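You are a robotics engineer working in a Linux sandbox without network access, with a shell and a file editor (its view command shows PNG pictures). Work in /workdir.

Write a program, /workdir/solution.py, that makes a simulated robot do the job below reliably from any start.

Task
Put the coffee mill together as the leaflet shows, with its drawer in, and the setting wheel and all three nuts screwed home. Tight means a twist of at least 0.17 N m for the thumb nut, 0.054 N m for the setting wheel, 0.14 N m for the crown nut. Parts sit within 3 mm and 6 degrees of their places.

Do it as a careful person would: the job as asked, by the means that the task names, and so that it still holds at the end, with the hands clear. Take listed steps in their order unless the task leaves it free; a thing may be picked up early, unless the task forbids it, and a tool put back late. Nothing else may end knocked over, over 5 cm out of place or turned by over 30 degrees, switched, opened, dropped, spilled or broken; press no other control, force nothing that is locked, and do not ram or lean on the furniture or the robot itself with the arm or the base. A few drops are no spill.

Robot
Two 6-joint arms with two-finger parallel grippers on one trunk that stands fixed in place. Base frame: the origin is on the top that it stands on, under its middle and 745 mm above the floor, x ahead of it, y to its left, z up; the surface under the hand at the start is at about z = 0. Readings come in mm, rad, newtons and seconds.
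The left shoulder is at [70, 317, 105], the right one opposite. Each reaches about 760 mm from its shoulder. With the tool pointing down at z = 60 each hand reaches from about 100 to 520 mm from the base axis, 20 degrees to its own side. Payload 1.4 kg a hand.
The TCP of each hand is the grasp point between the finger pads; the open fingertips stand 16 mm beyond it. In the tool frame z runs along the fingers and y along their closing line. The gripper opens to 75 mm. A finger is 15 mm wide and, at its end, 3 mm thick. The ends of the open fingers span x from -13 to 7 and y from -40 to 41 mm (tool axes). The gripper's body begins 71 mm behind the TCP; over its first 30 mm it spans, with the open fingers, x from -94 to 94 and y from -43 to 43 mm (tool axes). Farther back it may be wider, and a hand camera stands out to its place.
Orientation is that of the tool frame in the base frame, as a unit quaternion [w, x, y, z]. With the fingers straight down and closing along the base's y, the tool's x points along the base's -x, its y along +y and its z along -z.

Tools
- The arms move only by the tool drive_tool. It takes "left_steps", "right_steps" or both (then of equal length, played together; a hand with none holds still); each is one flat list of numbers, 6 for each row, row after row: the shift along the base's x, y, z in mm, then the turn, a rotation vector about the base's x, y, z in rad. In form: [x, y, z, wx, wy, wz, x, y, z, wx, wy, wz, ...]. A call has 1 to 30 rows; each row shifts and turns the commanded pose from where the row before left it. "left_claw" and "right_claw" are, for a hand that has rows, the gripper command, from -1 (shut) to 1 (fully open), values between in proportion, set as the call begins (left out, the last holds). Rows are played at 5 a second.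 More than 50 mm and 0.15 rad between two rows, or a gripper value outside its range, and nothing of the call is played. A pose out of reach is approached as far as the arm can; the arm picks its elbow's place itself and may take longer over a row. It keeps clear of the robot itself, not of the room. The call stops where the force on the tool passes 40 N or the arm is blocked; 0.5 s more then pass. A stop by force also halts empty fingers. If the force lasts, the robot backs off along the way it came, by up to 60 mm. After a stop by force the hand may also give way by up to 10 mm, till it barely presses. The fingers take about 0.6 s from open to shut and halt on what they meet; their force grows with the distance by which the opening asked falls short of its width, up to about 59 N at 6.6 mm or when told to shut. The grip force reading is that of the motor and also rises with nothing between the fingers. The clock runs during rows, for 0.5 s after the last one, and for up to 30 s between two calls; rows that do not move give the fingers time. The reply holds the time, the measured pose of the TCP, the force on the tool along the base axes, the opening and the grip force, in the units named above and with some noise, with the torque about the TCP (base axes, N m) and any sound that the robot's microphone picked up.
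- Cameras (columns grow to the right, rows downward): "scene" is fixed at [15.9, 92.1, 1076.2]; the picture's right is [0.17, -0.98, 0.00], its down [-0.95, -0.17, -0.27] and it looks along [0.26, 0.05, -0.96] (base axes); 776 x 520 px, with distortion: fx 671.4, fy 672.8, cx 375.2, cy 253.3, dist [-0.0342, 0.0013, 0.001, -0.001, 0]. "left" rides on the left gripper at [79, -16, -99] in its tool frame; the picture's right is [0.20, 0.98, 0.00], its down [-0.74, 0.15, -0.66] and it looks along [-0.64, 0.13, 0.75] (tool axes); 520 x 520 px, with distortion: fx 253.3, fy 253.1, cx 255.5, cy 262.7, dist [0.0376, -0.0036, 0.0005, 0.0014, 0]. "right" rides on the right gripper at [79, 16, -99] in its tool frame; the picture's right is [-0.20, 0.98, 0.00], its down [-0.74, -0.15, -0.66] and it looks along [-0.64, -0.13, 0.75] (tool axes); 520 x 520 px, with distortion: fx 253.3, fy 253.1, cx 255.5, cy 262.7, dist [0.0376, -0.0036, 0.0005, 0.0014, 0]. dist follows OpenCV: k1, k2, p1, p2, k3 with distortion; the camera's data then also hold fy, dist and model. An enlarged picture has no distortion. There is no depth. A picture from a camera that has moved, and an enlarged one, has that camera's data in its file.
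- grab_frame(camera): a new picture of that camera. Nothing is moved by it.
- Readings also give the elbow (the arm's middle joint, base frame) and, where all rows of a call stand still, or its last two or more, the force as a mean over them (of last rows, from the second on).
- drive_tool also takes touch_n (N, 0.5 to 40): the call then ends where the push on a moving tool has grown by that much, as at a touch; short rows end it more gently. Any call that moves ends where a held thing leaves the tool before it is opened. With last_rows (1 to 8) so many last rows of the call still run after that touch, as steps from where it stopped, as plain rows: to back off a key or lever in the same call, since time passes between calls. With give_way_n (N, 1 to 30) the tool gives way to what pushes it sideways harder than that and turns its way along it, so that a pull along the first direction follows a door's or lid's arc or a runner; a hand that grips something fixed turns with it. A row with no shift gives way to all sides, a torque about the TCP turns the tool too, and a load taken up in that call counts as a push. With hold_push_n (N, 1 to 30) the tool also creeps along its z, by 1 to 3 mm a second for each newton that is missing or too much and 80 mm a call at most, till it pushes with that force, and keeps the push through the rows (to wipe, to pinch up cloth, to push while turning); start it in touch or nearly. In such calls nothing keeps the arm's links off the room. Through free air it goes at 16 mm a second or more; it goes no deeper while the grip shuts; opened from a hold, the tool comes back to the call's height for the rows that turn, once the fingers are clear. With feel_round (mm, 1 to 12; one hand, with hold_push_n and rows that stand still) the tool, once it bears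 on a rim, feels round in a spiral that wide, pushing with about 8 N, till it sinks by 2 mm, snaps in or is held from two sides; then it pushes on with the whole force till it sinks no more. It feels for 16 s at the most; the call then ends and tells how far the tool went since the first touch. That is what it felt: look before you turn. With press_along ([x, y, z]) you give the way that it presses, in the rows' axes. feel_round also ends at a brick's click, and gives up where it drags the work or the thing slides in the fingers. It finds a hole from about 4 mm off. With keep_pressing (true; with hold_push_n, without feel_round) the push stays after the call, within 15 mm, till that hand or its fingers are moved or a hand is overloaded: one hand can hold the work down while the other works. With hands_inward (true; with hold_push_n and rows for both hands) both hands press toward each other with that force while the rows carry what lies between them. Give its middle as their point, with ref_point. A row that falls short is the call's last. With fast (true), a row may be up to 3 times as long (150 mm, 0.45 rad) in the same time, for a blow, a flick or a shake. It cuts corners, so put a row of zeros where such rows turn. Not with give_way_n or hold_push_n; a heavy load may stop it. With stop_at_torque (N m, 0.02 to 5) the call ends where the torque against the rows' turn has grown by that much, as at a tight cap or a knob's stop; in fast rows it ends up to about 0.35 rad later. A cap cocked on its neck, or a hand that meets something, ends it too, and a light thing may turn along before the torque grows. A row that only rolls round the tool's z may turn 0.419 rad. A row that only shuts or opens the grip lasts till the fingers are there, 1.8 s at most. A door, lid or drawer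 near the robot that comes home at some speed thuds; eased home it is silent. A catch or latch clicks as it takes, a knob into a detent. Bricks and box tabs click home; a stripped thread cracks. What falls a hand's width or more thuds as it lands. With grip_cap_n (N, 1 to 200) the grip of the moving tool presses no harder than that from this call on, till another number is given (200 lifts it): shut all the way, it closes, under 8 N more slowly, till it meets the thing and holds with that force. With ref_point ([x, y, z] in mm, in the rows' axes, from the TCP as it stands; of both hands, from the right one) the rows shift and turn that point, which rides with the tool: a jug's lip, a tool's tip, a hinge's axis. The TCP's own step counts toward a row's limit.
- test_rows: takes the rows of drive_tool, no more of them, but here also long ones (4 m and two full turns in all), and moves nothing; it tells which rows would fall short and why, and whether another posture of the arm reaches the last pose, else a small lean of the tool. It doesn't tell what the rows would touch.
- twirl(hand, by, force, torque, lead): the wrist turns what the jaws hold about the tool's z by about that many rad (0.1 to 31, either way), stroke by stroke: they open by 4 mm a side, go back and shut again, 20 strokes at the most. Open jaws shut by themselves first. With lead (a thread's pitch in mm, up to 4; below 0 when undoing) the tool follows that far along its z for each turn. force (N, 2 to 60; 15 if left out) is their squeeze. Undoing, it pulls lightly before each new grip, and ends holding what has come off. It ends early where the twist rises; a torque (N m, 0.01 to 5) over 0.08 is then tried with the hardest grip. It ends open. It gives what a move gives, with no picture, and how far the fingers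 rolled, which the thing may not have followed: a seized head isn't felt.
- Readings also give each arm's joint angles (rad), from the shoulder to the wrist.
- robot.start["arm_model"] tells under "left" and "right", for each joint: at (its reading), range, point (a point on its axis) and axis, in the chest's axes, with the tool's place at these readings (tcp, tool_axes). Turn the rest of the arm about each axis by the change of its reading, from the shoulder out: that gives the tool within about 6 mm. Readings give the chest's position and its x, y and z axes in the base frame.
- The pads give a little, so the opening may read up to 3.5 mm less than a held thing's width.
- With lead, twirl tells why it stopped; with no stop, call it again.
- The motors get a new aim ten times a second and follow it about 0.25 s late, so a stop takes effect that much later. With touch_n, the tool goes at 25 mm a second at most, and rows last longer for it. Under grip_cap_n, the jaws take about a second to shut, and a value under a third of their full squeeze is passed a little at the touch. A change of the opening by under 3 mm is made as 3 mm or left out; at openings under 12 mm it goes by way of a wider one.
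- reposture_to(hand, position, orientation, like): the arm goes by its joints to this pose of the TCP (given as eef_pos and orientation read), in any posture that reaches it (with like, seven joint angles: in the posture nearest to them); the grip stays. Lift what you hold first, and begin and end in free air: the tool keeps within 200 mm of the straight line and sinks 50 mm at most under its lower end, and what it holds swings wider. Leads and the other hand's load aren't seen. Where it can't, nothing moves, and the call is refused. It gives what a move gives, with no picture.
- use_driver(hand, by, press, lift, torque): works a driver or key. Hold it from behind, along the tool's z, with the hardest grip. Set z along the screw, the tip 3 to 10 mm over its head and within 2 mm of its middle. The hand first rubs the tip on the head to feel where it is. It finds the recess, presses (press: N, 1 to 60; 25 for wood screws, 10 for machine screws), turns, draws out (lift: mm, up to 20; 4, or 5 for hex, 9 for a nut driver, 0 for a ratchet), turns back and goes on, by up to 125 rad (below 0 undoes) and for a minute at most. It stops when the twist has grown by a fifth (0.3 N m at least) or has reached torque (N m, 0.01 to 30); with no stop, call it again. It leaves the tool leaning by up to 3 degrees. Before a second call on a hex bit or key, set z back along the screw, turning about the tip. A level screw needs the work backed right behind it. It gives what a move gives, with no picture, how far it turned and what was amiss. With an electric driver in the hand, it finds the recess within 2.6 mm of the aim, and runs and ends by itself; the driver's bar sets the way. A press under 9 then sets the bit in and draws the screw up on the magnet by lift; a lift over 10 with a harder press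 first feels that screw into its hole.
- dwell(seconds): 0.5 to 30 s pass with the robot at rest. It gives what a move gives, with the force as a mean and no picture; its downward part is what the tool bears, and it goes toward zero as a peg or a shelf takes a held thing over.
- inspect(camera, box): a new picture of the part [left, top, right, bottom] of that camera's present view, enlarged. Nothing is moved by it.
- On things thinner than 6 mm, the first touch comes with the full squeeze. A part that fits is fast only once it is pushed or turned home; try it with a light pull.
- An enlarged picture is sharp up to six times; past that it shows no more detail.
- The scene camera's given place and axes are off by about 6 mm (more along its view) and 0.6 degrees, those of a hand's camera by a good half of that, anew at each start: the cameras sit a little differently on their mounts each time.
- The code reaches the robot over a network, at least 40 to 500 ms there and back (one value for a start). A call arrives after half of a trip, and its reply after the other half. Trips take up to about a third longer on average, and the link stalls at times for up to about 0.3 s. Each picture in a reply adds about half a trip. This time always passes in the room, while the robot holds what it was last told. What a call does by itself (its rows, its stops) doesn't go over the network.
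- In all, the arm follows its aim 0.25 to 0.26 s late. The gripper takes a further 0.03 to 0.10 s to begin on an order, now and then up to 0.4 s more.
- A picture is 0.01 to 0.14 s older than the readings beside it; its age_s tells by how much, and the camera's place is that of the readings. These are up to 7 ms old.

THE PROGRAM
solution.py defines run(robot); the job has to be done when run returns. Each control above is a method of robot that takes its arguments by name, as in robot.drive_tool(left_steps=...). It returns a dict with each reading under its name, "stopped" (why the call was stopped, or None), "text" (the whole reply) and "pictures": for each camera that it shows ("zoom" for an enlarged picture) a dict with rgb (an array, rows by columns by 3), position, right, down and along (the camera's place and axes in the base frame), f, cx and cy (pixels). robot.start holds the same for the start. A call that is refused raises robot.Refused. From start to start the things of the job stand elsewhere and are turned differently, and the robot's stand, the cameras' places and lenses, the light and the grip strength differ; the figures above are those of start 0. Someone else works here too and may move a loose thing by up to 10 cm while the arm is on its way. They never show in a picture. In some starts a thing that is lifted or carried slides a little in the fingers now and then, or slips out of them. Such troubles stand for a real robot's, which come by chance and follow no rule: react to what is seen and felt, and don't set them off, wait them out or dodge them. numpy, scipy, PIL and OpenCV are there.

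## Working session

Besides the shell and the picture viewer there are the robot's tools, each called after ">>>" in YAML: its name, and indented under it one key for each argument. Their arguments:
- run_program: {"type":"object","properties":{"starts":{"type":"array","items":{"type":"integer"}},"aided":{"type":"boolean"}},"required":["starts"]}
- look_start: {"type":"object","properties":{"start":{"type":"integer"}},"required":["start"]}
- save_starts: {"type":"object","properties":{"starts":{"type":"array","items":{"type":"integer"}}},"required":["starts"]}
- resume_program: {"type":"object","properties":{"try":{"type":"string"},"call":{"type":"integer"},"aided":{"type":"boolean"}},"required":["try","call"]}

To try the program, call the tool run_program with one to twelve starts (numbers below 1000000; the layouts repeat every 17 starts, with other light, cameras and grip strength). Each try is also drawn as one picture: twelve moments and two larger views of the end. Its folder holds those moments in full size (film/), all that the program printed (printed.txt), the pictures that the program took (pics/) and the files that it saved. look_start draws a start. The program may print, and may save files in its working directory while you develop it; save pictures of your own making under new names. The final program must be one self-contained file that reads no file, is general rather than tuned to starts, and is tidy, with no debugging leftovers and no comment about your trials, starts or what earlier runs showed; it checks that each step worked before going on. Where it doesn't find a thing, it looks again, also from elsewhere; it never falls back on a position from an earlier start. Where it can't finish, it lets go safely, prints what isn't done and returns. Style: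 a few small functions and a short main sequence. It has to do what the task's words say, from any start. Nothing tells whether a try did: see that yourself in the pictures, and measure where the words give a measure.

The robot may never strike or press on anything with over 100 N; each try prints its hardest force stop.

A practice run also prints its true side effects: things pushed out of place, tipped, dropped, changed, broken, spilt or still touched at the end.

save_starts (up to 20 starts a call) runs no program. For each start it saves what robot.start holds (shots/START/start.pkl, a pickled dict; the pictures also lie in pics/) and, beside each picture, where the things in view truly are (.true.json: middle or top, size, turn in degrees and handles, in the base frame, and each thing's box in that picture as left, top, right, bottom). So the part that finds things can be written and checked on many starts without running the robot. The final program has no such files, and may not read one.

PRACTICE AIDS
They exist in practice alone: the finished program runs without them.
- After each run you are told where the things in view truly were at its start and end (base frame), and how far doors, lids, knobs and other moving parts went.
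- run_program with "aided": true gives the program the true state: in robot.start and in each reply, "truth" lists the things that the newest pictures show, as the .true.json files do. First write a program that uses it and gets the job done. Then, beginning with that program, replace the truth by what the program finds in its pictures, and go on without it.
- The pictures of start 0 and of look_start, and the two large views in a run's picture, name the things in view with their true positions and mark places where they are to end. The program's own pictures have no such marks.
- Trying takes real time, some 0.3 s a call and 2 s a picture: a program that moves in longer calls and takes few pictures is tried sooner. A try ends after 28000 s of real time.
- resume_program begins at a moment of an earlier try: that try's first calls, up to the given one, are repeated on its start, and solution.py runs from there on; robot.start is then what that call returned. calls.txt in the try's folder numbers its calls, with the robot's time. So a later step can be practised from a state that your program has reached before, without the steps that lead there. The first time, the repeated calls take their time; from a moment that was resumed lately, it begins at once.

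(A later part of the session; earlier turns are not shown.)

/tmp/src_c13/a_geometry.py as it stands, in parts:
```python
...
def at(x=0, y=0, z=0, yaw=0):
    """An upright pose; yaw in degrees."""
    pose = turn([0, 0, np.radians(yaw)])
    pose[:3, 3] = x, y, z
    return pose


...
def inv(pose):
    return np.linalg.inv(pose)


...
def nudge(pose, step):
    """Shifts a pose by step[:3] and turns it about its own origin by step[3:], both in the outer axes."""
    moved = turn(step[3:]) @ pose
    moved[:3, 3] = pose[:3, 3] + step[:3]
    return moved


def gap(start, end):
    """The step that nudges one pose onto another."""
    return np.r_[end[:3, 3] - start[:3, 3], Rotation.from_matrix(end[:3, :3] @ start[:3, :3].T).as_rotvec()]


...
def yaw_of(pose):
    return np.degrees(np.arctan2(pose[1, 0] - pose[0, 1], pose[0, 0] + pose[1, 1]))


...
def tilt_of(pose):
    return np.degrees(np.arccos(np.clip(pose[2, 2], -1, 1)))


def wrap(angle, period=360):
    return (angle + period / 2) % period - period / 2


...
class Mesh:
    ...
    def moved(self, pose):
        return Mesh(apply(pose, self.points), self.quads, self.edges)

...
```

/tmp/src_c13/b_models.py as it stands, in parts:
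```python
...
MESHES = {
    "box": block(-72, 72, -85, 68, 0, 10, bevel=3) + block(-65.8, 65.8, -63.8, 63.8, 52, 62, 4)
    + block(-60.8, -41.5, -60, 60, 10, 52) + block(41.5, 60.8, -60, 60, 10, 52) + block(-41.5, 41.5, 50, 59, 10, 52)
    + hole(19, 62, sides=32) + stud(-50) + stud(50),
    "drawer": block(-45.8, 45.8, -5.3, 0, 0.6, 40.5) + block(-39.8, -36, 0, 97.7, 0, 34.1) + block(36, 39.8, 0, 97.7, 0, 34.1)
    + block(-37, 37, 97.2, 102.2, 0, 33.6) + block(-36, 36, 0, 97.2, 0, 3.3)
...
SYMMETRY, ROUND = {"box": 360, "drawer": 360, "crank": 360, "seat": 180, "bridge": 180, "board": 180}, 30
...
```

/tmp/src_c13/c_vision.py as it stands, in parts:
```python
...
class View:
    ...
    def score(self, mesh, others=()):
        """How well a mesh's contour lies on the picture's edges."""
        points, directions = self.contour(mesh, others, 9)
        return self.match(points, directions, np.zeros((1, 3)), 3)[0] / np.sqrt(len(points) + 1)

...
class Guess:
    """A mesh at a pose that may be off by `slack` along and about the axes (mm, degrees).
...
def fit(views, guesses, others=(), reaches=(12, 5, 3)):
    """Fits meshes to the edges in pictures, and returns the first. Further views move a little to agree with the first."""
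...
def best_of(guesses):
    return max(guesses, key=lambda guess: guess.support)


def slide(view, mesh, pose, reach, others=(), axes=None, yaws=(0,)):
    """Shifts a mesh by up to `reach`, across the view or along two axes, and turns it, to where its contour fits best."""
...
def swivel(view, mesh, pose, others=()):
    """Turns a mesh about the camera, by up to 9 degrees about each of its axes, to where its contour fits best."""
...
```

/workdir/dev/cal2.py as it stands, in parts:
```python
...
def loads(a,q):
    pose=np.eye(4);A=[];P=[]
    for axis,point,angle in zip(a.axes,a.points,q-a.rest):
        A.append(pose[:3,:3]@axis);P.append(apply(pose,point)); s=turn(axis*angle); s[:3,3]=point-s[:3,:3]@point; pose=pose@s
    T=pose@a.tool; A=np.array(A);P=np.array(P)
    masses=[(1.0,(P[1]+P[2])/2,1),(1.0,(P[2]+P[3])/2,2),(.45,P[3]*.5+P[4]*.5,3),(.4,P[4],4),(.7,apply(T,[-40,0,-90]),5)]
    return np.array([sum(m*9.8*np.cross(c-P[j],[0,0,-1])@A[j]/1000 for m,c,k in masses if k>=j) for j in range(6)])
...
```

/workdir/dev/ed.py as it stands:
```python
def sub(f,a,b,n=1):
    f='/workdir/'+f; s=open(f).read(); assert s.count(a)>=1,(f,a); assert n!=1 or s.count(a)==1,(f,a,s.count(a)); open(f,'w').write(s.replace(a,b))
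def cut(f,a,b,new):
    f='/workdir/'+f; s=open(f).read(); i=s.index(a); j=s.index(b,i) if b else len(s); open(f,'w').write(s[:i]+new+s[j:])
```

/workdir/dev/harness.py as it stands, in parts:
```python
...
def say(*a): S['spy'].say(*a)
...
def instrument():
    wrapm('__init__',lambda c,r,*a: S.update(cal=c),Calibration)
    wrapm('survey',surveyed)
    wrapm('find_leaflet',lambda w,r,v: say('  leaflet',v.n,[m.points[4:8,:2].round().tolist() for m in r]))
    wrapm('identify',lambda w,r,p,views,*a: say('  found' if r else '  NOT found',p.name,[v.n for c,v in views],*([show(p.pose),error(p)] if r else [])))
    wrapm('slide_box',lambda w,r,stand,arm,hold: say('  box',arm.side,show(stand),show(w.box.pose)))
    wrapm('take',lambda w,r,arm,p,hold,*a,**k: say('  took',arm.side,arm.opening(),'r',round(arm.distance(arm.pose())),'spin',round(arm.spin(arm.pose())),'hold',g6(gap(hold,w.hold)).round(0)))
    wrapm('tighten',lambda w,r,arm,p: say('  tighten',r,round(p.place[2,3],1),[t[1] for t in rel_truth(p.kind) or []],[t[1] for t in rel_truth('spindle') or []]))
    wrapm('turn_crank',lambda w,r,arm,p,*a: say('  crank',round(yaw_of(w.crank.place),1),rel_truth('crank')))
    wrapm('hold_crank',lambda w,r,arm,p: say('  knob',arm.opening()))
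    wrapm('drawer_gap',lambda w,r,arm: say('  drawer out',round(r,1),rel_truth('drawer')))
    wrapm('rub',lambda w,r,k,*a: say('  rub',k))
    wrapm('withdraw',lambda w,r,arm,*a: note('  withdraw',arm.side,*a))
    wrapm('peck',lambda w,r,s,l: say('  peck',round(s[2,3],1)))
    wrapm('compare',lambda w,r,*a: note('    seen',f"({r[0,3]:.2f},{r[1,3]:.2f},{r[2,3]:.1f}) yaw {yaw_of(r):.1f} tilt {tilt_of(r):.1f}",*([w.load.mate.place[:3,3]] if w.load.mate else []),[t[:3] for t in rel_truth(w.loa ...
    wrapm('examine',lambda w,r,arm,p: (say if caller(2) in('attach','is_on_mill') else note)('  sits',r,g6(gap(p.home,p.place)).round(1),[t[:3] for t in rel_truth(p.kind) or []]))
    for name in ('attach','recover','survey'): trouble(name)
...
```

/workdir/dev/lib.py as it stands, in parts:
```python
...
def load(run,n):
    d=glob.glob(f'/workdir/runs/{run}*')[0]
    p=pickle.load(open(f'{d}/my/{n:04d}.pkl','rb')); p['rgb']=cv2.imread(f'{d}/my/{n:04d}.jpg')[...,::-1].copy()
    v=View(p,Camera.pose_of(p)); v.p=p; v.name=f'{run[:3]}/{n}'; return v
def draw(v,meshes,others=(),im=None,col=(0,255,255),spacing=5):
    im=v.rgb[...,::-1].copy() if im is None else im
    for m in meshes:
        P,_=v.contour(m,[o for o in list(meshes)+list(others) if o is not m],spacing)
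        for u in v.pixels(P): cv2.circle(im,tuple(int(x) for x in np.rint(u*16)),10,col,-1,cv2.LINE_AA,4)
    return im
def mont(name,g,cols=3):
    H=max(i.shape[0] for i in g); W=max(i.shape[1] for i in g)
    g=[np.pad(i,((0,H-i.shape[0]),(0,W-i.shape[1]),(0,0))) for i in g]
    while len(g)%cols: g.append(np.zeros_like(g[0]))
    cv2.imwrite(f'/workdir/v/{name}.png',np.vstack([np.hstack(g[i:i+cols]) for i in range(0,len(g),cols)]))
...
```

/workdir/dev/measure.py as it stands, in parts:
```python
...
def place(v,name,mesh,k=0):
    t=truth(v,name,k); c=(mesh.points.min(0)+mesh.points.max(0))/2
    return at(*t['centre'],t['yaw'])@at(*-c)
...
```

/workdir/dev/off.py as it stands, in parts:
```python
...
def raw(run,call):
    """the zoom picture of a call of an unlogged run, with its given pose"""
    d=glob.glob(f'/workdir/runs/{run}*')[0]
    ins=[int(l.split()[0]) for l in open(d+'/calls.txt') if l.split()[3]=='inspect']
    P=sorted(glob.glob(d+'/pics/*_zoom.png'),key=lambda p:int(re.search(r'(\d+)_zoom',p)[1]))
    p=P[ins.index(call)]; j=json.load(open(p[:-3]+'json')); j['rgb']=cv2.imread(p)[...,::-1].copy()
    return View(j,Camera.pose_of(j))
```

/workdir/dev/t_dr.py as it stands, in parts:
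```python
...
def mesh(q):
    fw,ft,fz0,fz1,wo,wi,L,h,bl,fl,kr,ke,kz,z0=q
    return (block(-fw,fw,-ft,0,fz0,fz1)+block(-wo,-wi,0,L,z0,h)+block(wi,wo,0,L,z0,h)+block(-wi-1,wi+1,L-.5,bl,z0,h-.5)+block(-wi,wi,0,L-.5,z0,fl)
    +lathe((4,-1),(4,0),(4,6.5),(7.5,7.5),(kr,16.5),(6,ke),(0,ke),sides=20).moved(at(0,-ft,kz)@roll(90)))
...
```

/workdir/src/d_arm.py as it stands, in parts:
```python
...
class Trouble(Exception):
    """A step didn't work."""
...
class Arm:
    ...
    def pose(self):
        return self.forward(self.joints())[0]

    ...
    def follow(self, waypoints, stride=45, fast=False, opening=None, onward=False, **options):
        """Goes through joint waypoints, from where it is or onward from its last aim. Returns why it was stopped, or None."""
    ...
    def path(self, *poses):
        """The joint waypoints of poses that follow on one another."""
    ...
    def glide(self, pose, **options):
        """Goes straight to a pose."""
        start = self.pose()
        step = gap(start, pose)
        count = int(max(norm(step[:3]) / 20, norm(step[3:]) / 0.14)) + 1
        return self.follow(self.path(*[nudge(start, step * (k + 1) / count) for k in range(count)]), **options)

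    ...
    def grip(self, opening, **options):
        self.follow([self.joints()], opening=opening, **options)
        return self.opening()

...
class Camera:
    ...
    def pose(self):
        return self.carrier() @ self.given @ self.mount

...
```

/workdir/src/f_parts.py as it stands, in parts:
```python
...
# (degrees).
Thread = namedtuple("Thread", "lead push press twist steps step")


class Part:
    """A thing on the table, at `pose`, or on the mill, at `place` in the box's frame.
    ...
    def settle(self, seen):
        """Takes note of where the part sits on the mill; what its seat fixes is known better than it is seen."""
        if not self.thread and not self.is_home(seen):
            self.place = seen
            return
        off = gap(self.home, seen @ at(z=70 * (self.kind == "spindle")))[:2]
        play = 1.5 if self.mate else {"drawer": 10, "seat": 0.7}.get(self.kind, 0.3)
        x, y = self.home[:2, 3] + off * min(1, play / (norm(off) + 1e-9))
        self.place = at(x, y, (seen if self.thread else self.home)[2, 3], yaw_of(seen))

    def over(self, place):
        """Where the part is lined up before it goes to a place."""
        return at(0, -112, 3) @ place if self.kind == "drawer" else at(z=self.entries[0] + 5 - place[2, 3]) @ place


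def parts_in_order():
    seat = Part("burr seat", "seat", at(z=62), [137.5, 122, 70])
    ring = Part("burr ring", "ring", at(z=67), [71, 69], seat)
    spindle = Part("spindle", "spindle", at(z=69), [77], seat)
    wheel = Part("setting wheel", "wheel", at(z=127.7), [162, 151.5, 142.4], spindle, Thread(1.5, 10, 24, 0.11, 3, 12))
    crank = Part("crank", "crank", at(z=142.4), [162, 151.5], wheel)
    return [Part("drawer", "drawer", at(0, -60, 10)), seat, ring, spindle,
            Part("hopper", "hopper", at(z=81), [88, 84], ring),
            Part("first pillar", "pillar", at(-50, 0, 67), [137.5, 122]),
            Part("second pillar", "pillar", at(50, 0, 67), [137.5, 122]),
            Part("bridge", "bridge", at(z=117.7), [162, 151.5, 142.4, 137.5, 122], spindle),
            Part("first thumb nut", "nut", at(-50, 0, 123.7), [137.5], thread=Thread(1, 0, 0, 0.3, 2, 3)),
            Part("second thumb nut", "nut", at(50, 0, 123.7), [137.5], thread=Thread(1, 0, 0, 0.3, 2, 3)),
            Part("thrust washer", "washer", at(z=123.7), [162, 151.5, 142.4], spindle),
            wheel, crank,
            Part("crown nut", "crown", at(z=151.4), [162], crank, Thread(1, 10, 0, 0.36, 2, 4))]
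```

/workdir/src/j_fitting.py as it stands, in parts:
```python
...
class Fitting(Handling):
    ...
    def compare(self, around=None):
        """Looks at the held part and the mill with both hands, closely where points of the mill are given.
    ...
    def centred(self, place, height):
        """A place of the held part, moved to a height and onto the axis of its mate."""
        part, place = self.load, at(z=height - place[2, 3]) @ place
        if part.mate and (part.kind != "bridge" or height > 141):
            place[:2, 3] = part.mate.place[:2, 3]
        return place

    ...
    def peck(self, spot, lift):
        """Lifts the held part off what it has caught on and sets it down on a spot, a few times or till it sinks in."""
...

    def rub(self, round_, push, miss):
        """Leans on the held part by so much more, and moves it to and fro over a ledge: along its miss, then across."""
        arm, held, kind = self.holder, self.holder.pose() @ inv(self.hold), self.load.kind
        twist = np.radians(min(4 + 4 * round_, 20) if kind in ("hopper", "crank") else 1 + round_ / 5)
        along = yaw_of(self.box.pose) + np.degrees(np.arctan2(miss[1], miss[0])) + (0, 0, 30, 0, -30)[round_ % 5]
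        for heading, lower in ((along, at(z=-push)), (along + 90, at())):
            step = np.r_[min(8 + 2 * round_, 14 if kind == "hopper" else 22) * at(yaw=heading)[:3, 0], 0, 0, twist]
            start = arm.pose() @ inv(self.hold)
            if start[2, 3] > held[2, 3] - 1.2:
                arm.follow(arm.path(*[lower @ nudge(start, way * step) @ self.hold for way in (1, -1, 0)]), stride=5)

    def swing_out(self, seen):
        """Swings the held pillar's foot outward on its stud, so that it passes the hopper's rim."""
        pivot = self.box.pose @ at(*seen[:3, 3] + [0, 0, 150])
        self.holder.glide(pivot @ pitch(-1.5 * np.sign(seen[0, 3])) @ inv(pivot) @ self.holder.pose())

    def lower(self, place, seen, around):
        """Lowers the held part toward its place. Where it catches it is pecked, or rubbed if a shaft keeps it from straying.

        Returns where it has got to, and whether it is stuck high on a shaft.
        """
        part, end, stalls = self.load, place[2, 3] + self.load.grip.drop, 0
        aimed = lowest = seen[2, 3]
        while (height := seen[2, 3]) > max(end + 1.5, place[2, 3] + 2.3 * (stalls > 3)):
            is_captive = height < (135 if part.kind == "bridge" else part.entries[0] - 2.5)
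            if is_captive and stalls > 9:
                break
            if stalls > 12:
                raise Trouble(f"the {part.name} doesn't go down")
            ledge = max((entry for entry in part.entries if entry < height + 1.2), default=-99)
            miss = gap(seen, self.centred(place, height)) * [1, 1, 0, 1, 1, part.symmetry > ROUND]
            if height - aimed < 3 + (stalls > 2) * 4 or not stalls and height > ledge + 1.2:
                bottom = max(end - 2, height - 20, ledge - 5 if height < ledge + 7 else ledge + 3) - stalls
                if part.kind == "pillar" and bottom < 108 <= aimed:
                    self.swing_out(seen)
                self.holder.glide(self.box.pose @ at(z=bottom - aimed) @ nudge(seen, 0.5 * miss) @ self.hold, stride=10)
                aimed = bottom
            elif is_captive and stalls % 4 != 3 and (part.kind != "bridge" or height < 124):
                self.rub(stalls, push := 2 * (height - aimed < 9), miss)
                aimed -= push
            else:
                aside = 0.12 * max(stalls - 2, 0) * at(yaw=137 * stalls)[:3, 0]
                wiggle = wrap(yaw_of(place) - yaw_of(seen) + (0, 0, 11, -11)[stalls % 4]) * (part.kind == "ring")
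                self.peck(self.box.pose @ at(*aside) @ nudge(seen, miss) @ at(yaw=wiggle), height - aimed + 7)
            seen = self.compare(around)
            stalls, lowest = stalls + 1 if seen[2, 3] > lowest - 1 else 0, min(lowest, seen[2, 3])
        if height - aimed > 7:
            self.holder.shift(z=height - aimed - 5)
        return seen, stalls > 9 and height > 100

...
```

View /workdir/v/out.png

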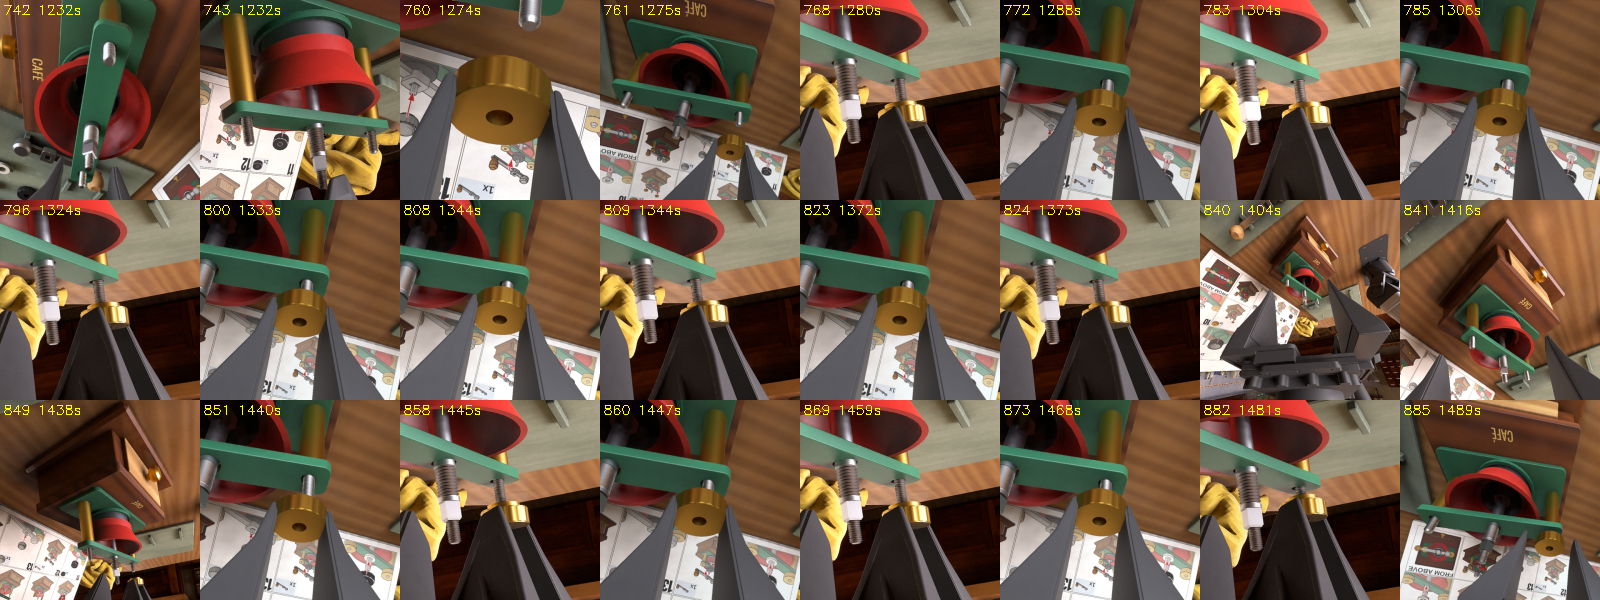

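```bash
cd /workdir && cat > /tmp/t8.py <<'EOF'
import sys; sys.path.insert(0,'/workdir/dev')
from off import *
run='057_start167'; B=at(250.5,131,0,-80)
parts=parts_in_order()
low=sum((p.mesh.moved(p.home) for p in parts[:7] if p.kind not in('spindle','hopper')),MESHES['box'])
allm=low+MESHES['spindle'].moved(at(z=69))+MESHES['bridge'].moved(at(z=117.7))+MESHES['hopper'].moved(at(z=81))
ins=[int(l.split()[0]) for l in open(f'runs/{run}/calls.txt') if l.split()[3]=='inspect']
pairs=[(a,b) for a,b in zip(ins,ins[1:]) if b==a+1 and 762<a<835]
corr=[None,None]; G=[]
for a,b in pairs:
    V=[raw(run,a),raw(run,b)]
    for k,v in enumerate(V):
        c=[swivel(v,allm,B@at(0,0,dz)) for dz in(-8,0,8)]+[slide(v,allm,B,25)] if corr[k] is None else [slide(v,allm,corr[k],4)]
        g=best_of(fit([v],[Guess(allm,s,[15,15,15,5,5,5])],[],(18,10,5,3,3)) for s in c); corr[k]=g.pose; v.pose=inv(g.pose)@v.pose
    x,z=max(product((-50,50),np.arange(132,150,1.5)),key=lambda p:sum(v.score(MESHES['nut'].moved(at(p[0],0,p[1]))) for v in V))
    nut=Guess(MESHES['nut'],at(x,0,z),[3,3,3,3,3,.1]); br=Guess(MESHES['bridge'],at(z=117.7),[1,1,.3,.3,.3,1]); sp=Guess(MESHES['spindle'],at(z=69),[1,1,.3,.5,.5,.1]); ho=Guess(MESHES['hopper'],at(z=81),[1,1,.3,.3,.3,.1]); bx=Guess(low,at(),[1.5,1.5,1,.5,.5,1.5])
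    fit(V,[nut,br,sp,ho,bx],[],(12,6,4,3,3))
    print(a,*[f'{n} {(inv(bx.pose)@g.pose)[:3,3].round(1)} {g.support:.2f}' for n,g in(('nut',nut),('bridge',br),('spindle',sp),('hopper',ho))],f'tilt {tilt_of(inv(bx.pose)@nut.pose):.1f} box {bx.support:.2f}',flush=True)
    if a in(782,808): G+=[draw(v,[g.mesh.moved(g.pose) for g in(nut,br,sp,ho,bx)]) for v in V]
mont('out',G,2)
EOF
python3 /tmp/t8.py
```

```text
764 nut [-47.   -1.6 141.5] 0.67 bridge [  0.6   0.7 116.6] 0.93 spindle [ 0.6  0.2 68.5] 0.80 hopper [ 1.2  0.2 80.2] 0.81 tilt 1.2 box 0.68
767 nut [-47.1  -1.  138.1] 0.70 bridge [  0.6   0.6 117.3] 0.94 spindle [ 0.7 -0.1 69.2] 0.85 hopper [ 1.3 -0.1 80.9] 0.80 tilt 0.4 box 0.64
772 nut [-47.3  -0.3 135.5] 0.58 bridge [  0.6   0.2 116.5] 0.92 spindle [ 0.4 -0.3 68.4] 0.82 hopper [ 1.  -0.4 80. ] 0.81 tilt 0.1 box 0.62
777 nut [-47.7  -0.8 135.9] 0.61 bridge [  0.5   0.3 116.9] 0.93 spindle [ 0.4 -0.2 68.8] 0.83 hopper [ 1.  -0.3 80.4] 0.80 tilt 0.2 box 0.60
782 nut [-47.8  -0.6 135.6] 0.58 bridge [  0.6   0.4 116.9] 0.93 spindle [ 0.4 -0.2 68.9] 0.83 hopper [ 1.1 -0.3 80.4] 0.81 tilt 0.2 box 0.62
785 nut [-48.   -0.6 135.4] 0.58 bridge [  0.4   0.4 116.6] 0.93 spindle [ 0.4 -0.2 68.6] 0.82 hopper [ 0.9 -0.3 80.2] 0.81 tilt 1.2 box 0.57
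790 nut [-47.8  -1.3 135.9] 0.61 bridge [  0.5   0.3 116.9] 0.93 spindle [ 0.4 -0.2 68.8] 0.83 hopper [ 1.  -0.3 80.4] 0.82 tilt 0.1 box 0.61
795 nut [-47.9  -0.8 135.6] 0.60 bridge [  0.3   0.4 116.8] 0.92 spindle [ 0.4 -0.2 68.8] 0.85 hopper [ 0.8 -0.3 80.4] 0.80 tilt 0.0 box 0.56
800 nut [-48.   -0.1 135.7] 0.61 bridge [  0.6   0.  116.7] 0.93 spindle [ 0.3 -0.5 68.6] 0.80 hopper [ 1.  -0.6 80.2] 0.81 tilt 0.3 box 0.60
805 nut [-48.8  -0.9 134.1] 0.58 bridge [ -0.5   0.9 116.5] 0.93 spindle [ 0.1  0.3 68.4] 0.80 hopper [ 0.5  0.2 80.1] 0.81 tilt 1.7 box 0.60
806 nut [-50.3  -0.7 142.3] 0.28 bridge [ -0.4  -0.1 117.7] 0.25 spindle [-0.2 -0.1 69.1] 0.33 hopper [-0.  -0.3 81.1] 0.14 tilt 2.5 box 0.21
807 nut [-50.   -0.4 144.6] 0.20 bridge [  0.6   0.5 117.5] 0.55 spindle [-1.2 -0.2 68.6] 0.44 hopper [ 1.   1.  80.7] 0.26 tilt 2.3 box 0.33
808 nut [-47.1  -2.2 135.3] 0.56 bridge [  1.3  -0.3 117.8] 0.87 spindle [ 1.  -1.2 69.9] 0.79 hopper [ 1.2 -1.1 81.4] 0.75 tilt 0.8 box 0.52
813 nut [-47.9  -1.  137.3] 0.67 bridge [  0.4   0.4 116.5] 0.93 spindle [ 0.4 -0.1 68.4] 0.83 hopper [ 1.1 -0.2 80.1] 0.81 tilt 0.7 box 0.59
818 nut [-47.9  -0.  136.9] 0.61 bridge [  0.7   0.4 118.1] 0.93 spindle [ 0.6  0.  70. ] 0.81 hopper [ 1.1 -0.1 81.6] 0.81 tilt 0.0 box 0.63
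823 nut [-48.8  -1.4 135. ] 0.62 bridge [ -0.5   0.7 116.7] 0.93 spindle [ 0.2  0.1 68.6] 0.81 hopper [ 0.5  0.  80.3] 0.81 tilt 1.0 box 0.60
828 nut [-46.8  -0.  135.6] 0.62 bridge [  0.6   0.1 116.8] 0.94 spindle [ 0.3 -0.3 68.7] 0.79 hopper [ 0.9 -0.4 80.2] 0.81 tilt 0.7 box 0.59
833 nut [-49.1  -0.9 135.4] 0.62 bridge [  0.1   0.4 116.6] 0.93 spindle [ 0.3 -0.1 68.5] 0.83 hopper [ 0.8 -0.2 80.2] 0.82 tilt 0.5 box 0.57
```

View /workdir/v/out.png

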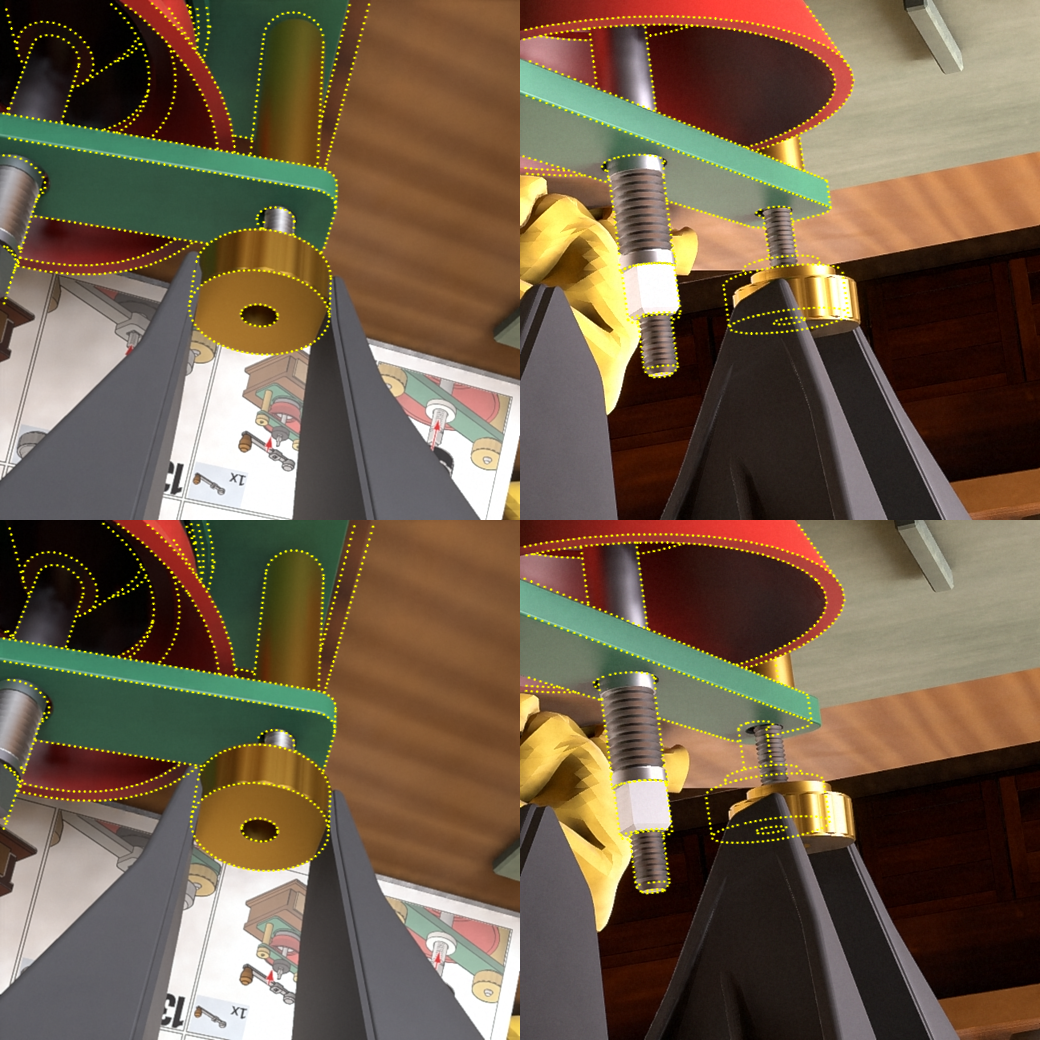

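```bash
cd /workdir && cat > /tmp/e4.py <<'EOF'
import sys; sys.path.insert(0,'/workdir/dev')
from ed import *
sub('src/f_parts.py','''        play = 1.5 if self.mate else {"drawer": 10, "seat": 0.7}.get(self.kind, 0.3)
''','''        play = {"drawer": 10, "seat": 0.7, "spindle": 2.4}.get(self.kind, 1.5 if self.mate else 0.3)
''')
sub('src/f_parts.py','''    def over(self, place):''','''    def is_captive(self, height):
        """Whether the part is so far on its way that it can't stray."""
        return height < (135 if self.kind == "bridge" else self.entries[0] - 2.5)

    def wants_rubbing(self, height, stalls):
        """Whether the part, caught at a height for some tries, is to be rubbed. The loose spindle would just tilt along."""
        if self.kind == "bridge":
            return min(abs(height - ledge) for ledge in STUD_LEDGES) < 2 and stalls != 6
        return stalls % 4 != 3 if self.is_captive(height) else height > 100 and stalls > 2 and stalls % 2 == 1

    def over(self, place):''')
sub('src/f_parts.py','''Thread = namedtuple("Thread", "lead push press twist steps step")
''','''Thread = namedtuple("Thread", "lead push press twist steps step")
# The heights at which a part can catch on the studs and on the spindle.
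STUD_LEDGES, SPINDLE_LEDGES = [137.5, 122], [162, 151.5, 142.4]
''')
cut('src/f_parts.py','def parts_in_order','','''def parts_in_order():
    seat = Part("burr seat", "seat", at(z=62), [*STUD_LEDGES, 70])
    ring = Part("burr ring", "ring", at(z=67), [71, 69], seat)
    spindle = Part("spindle", "spindle", at(z=69), [77], seat)
    wheel = Part("setting wheel", "wheel", at(z=127.7), SPINDLE_LEDGES, spindle, Thread(1.5, 10, 24, 0.11, 3, 12))
    crank = Part("crank", "crank", at(z=142.4), SPINDLE_LEDGES[:2], wheel)
    return [Part("drawer", "drawer", at(0, -60, 10)), seat, ring, spindle,
            Part("hopper", "hopper", at(z=81), [88, 84], ring),
            Part("first pillar", "pillar", at(-50, 0, 67), STUD_LEDGES),
            Part("second pillar", "pillar", at(50, 0, 67), STUD_LEDGES),
            Part("bridge", "bridge", at(z=117.7), SPINDLE_LEDGES + STUD_LEDGES, spindle),
            Part("first thumb nut", "nut", at(-50, 0, 123.7), STUD_LEDGES[:1], thread=Thread(1, 0, 0, 0.3, 2, 3)),
            Part("second thumb nut", "nut", at(50, 0, 123.7), STUD_LEDGES[:1], thread=Thread(1, 0, 0, 0.3, 2, 3)),
            Part("thrust washer", "washer", at(z=123.7), SPINDLE_LEDGES, spindle),
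            wheel, crank,
            Part("crown nut", "crown", at(z=151.4), SPINDLE_LEDGES[:1], crank, Thread(1, 10, 0, 0.36, 2, 4))]
''')
cut('src/j_fitting.py','    def rub(self','    def swing_out(','''    def rub(self, spot, round_, push, most):
        """Leans on the held part by so much more, and moves it to and fro over a ledge: toward a spot, then across."""
        arm, held = self.holder, self.holder.pose() @ inv(self.hold)
        miss = gap(held, spot) * [1, 1, 0, 1, 1, 1]
        twist = np.radians(min(4 + 4 * round_, 20) if self.load.kind in ("hopper", "crank") else 1 + round_ / 5)
        along = np.degrees(np.arctan2(miss[1], miss[0])) + 25 * max(round_ - 1, 0)
        for heading, first in ((along, miss / 2 - [0, 0, push, 0, 0, 0]), (along + 90, np.zeros(6))):
            step = np.r_[min(8 + 2 * round_, most) * at(yaw=heading)[:3, 0], 0, 0, twist]
            start = arm.pose() @ inv(self.hold)
            if start[2, 3] > held[2, 3] - 1.2:
                arm.follow(arm.path(*[nudge(start, first + way * step) @ self.hold for way in (1, -1, 0)]), stride=5)

''')
cut('src/j_fitting.py','    def lower(self','        if height - aimed > 7:','''    def lower(self, place, seen, around):
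        """Lowers the held part toward its place; where it catches it is pecked or rubbed.

        Returns where it has got to, and whether it is stuck high on a shaft.
        """
        part, end, stalls = self.load, place[2, 3] + self.load.grip.drop, 0
        aimed = lowest = seen[2, 3]
        while (height := seen[2, 3]) > max(end + 1.5, place[2, 3] + 2.3 * (stalls > 3)):
            if stalls > 9 and part.is_captive(height):
                break
            if stalls > 12:
                raise Trouble(f"the {part.name} doesn't go down")
            ledge = max((entry for entry in part.entries if entry < height + 1.2), default=-99)
            miss = gap(seen, self.centred(place, height)) * [1, 1, 0, 1, 1, part.symmetry > ROUND]
            if height - aimed < 3 + (stalls > 2) * 4 or not stalls and height > ledge + 1.2:
                bottom = max(end - 2, height - 20, ledge - 5 if height < ledge + 7 else ledge + 3) - stalls
                if part.kind == "pillar" and bottom < 108 <= aimed:
                    self.swing_out(seen)
                self.holder.glide(self.box.pose @ at(z=bottom - aimed) @ nudge(seen, 0.5 * miss) @ self.hold, stride=10)
                aimed = bottom
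            elif part.wants_rubbing(height, stalls):
                push, most = 2 * (height - aimed < 9), 22 if part.is_captive(height) and height > 100 else 11
                self.rub(self.box.pose @ nudge(seen, miss), stalls, push, most)
                aimed -= push
            else:
                aside = 0.5 * np.sqrt(max(stalls - 2, 0)) * at(yaw=137 * stalls)[:3, 0]
                wiggle = wrap(yaw_of(place) - yaw_of(seen) + (0, 0, 11, -11)[stalls % 4]) * (part.kind == "ring")
                self.peck(self.box.pose @ at(*aside) @ nudge(seen, miss) @ at(yaw=wiggle), height - aimed + 7)
            seen = self.compare(around)
            stalls, lowest = stalls + 1 if seen[2, 3] > lowest - 1 else 0, min(lowest, seen[2, 3])
''')
sub('dev/harness.py',"lambda w,r,k,*a: say('  rub',k)","lambda w,r,s,k,*a: say('  rub',f'{k}@{s[2,3]:.0f}')")
EOF
python3 /tmp/e4.py; awk 'length>130{print FILENAME": "FNR": "length}' src/*.py; ./build.sh dev; python3 -c "
import sys; sys.path.insert(0,'dev')
import harness; print('ok')"
```

```text
ok
```

```bash
cd /workdir && for r in runs/057_* runs/056_* runs/055_*; do echo $r $(stat -c '%y' $r/solution.py | cut -c12-19) $(stat -c '%y' $r/calls.txt | cut -c12-19) $(ls -t --time-style=+%T -l $r/pics | sed -n 2p | awk '{print $6}') $(ls -tr --time-style=+%T -l $r/pics | sed -n 2p | awk '{print $6}'); done; for r in runs/054_*; do python3 - $r <<'EOF'
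import sys,json,os,time
r=sys.argv[1]; L=[json.loads(l) for l in open(r+'/log.jsonl')]
w={}
for l in L: w[l['name']]=w.get(l['name'],0)+l['wall']
cpu=[l for l in open(r+'/out.txt') if 'cpu' in l][-1].split('cpu')[1].strip()
print(r,len(L),{k:round(v) for k,v in w.items()},'cpu',cpu,time.strftime('%H:%M',time.gmtime(os.path.getmtime(r+'/log.jsonl'))))
EOF
done; nproc
```

```text
runs/057_start167 07:19:03 00:00:00 00:00:00 00:00:00
runs/057_start180 07:19:03 00:00:00 00:00:00 00:00:00
runs/056_start158 07:03:48 00:00:00 00:00:00 00:00:00
runs/055_start156 06:50:58 00:00:00 00:00:00 00:00:00
runs/054_start155 1212 {'drive_tool': 2993, 'inspect': 663} cpu 397 04:49
runs/054_start156 1122 {'drive_tool': 2619, 'inspect': 849} cpu 456 04:45
runs/054_start157 1071 {'drive_tool': 2600, 'inspect': 443} cpu 265 04:36
runs/054_start158 631 {'drive_tool': 946, 'inspect': 521} cpu 368 04:13
runs/054_start159 1169 {'drive_tool': 3032, 'inspect': 636} cpu 260 04:47
runs/054_start160 652 {'drive_tool': 993, 'inspect': 745} cpu 646 04:22
runs/054_start161 1202 {'drive_tool': 3121, 'inspect': 646} cpu 329 04:49
runs/054_start162 1530 {'drive_tool': 3235, 'inspect': 838} cpu 820 05:06
runs/054_start163 776 {'drive_tool': 1068, 'inspect': 491} cpu 389 04:14
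runs/054_start164 410 {'drive_tool': 655, 'inspect': 437} cpu 255 04:02
runs/054_start165 1238 {'drive_tool': 3399, 'inspect': 754} cpu 288 04:54
runs/054_start166 1165 {'drive_tool': 2288, 'inspect': 715} cpu 724 04:43
2
```

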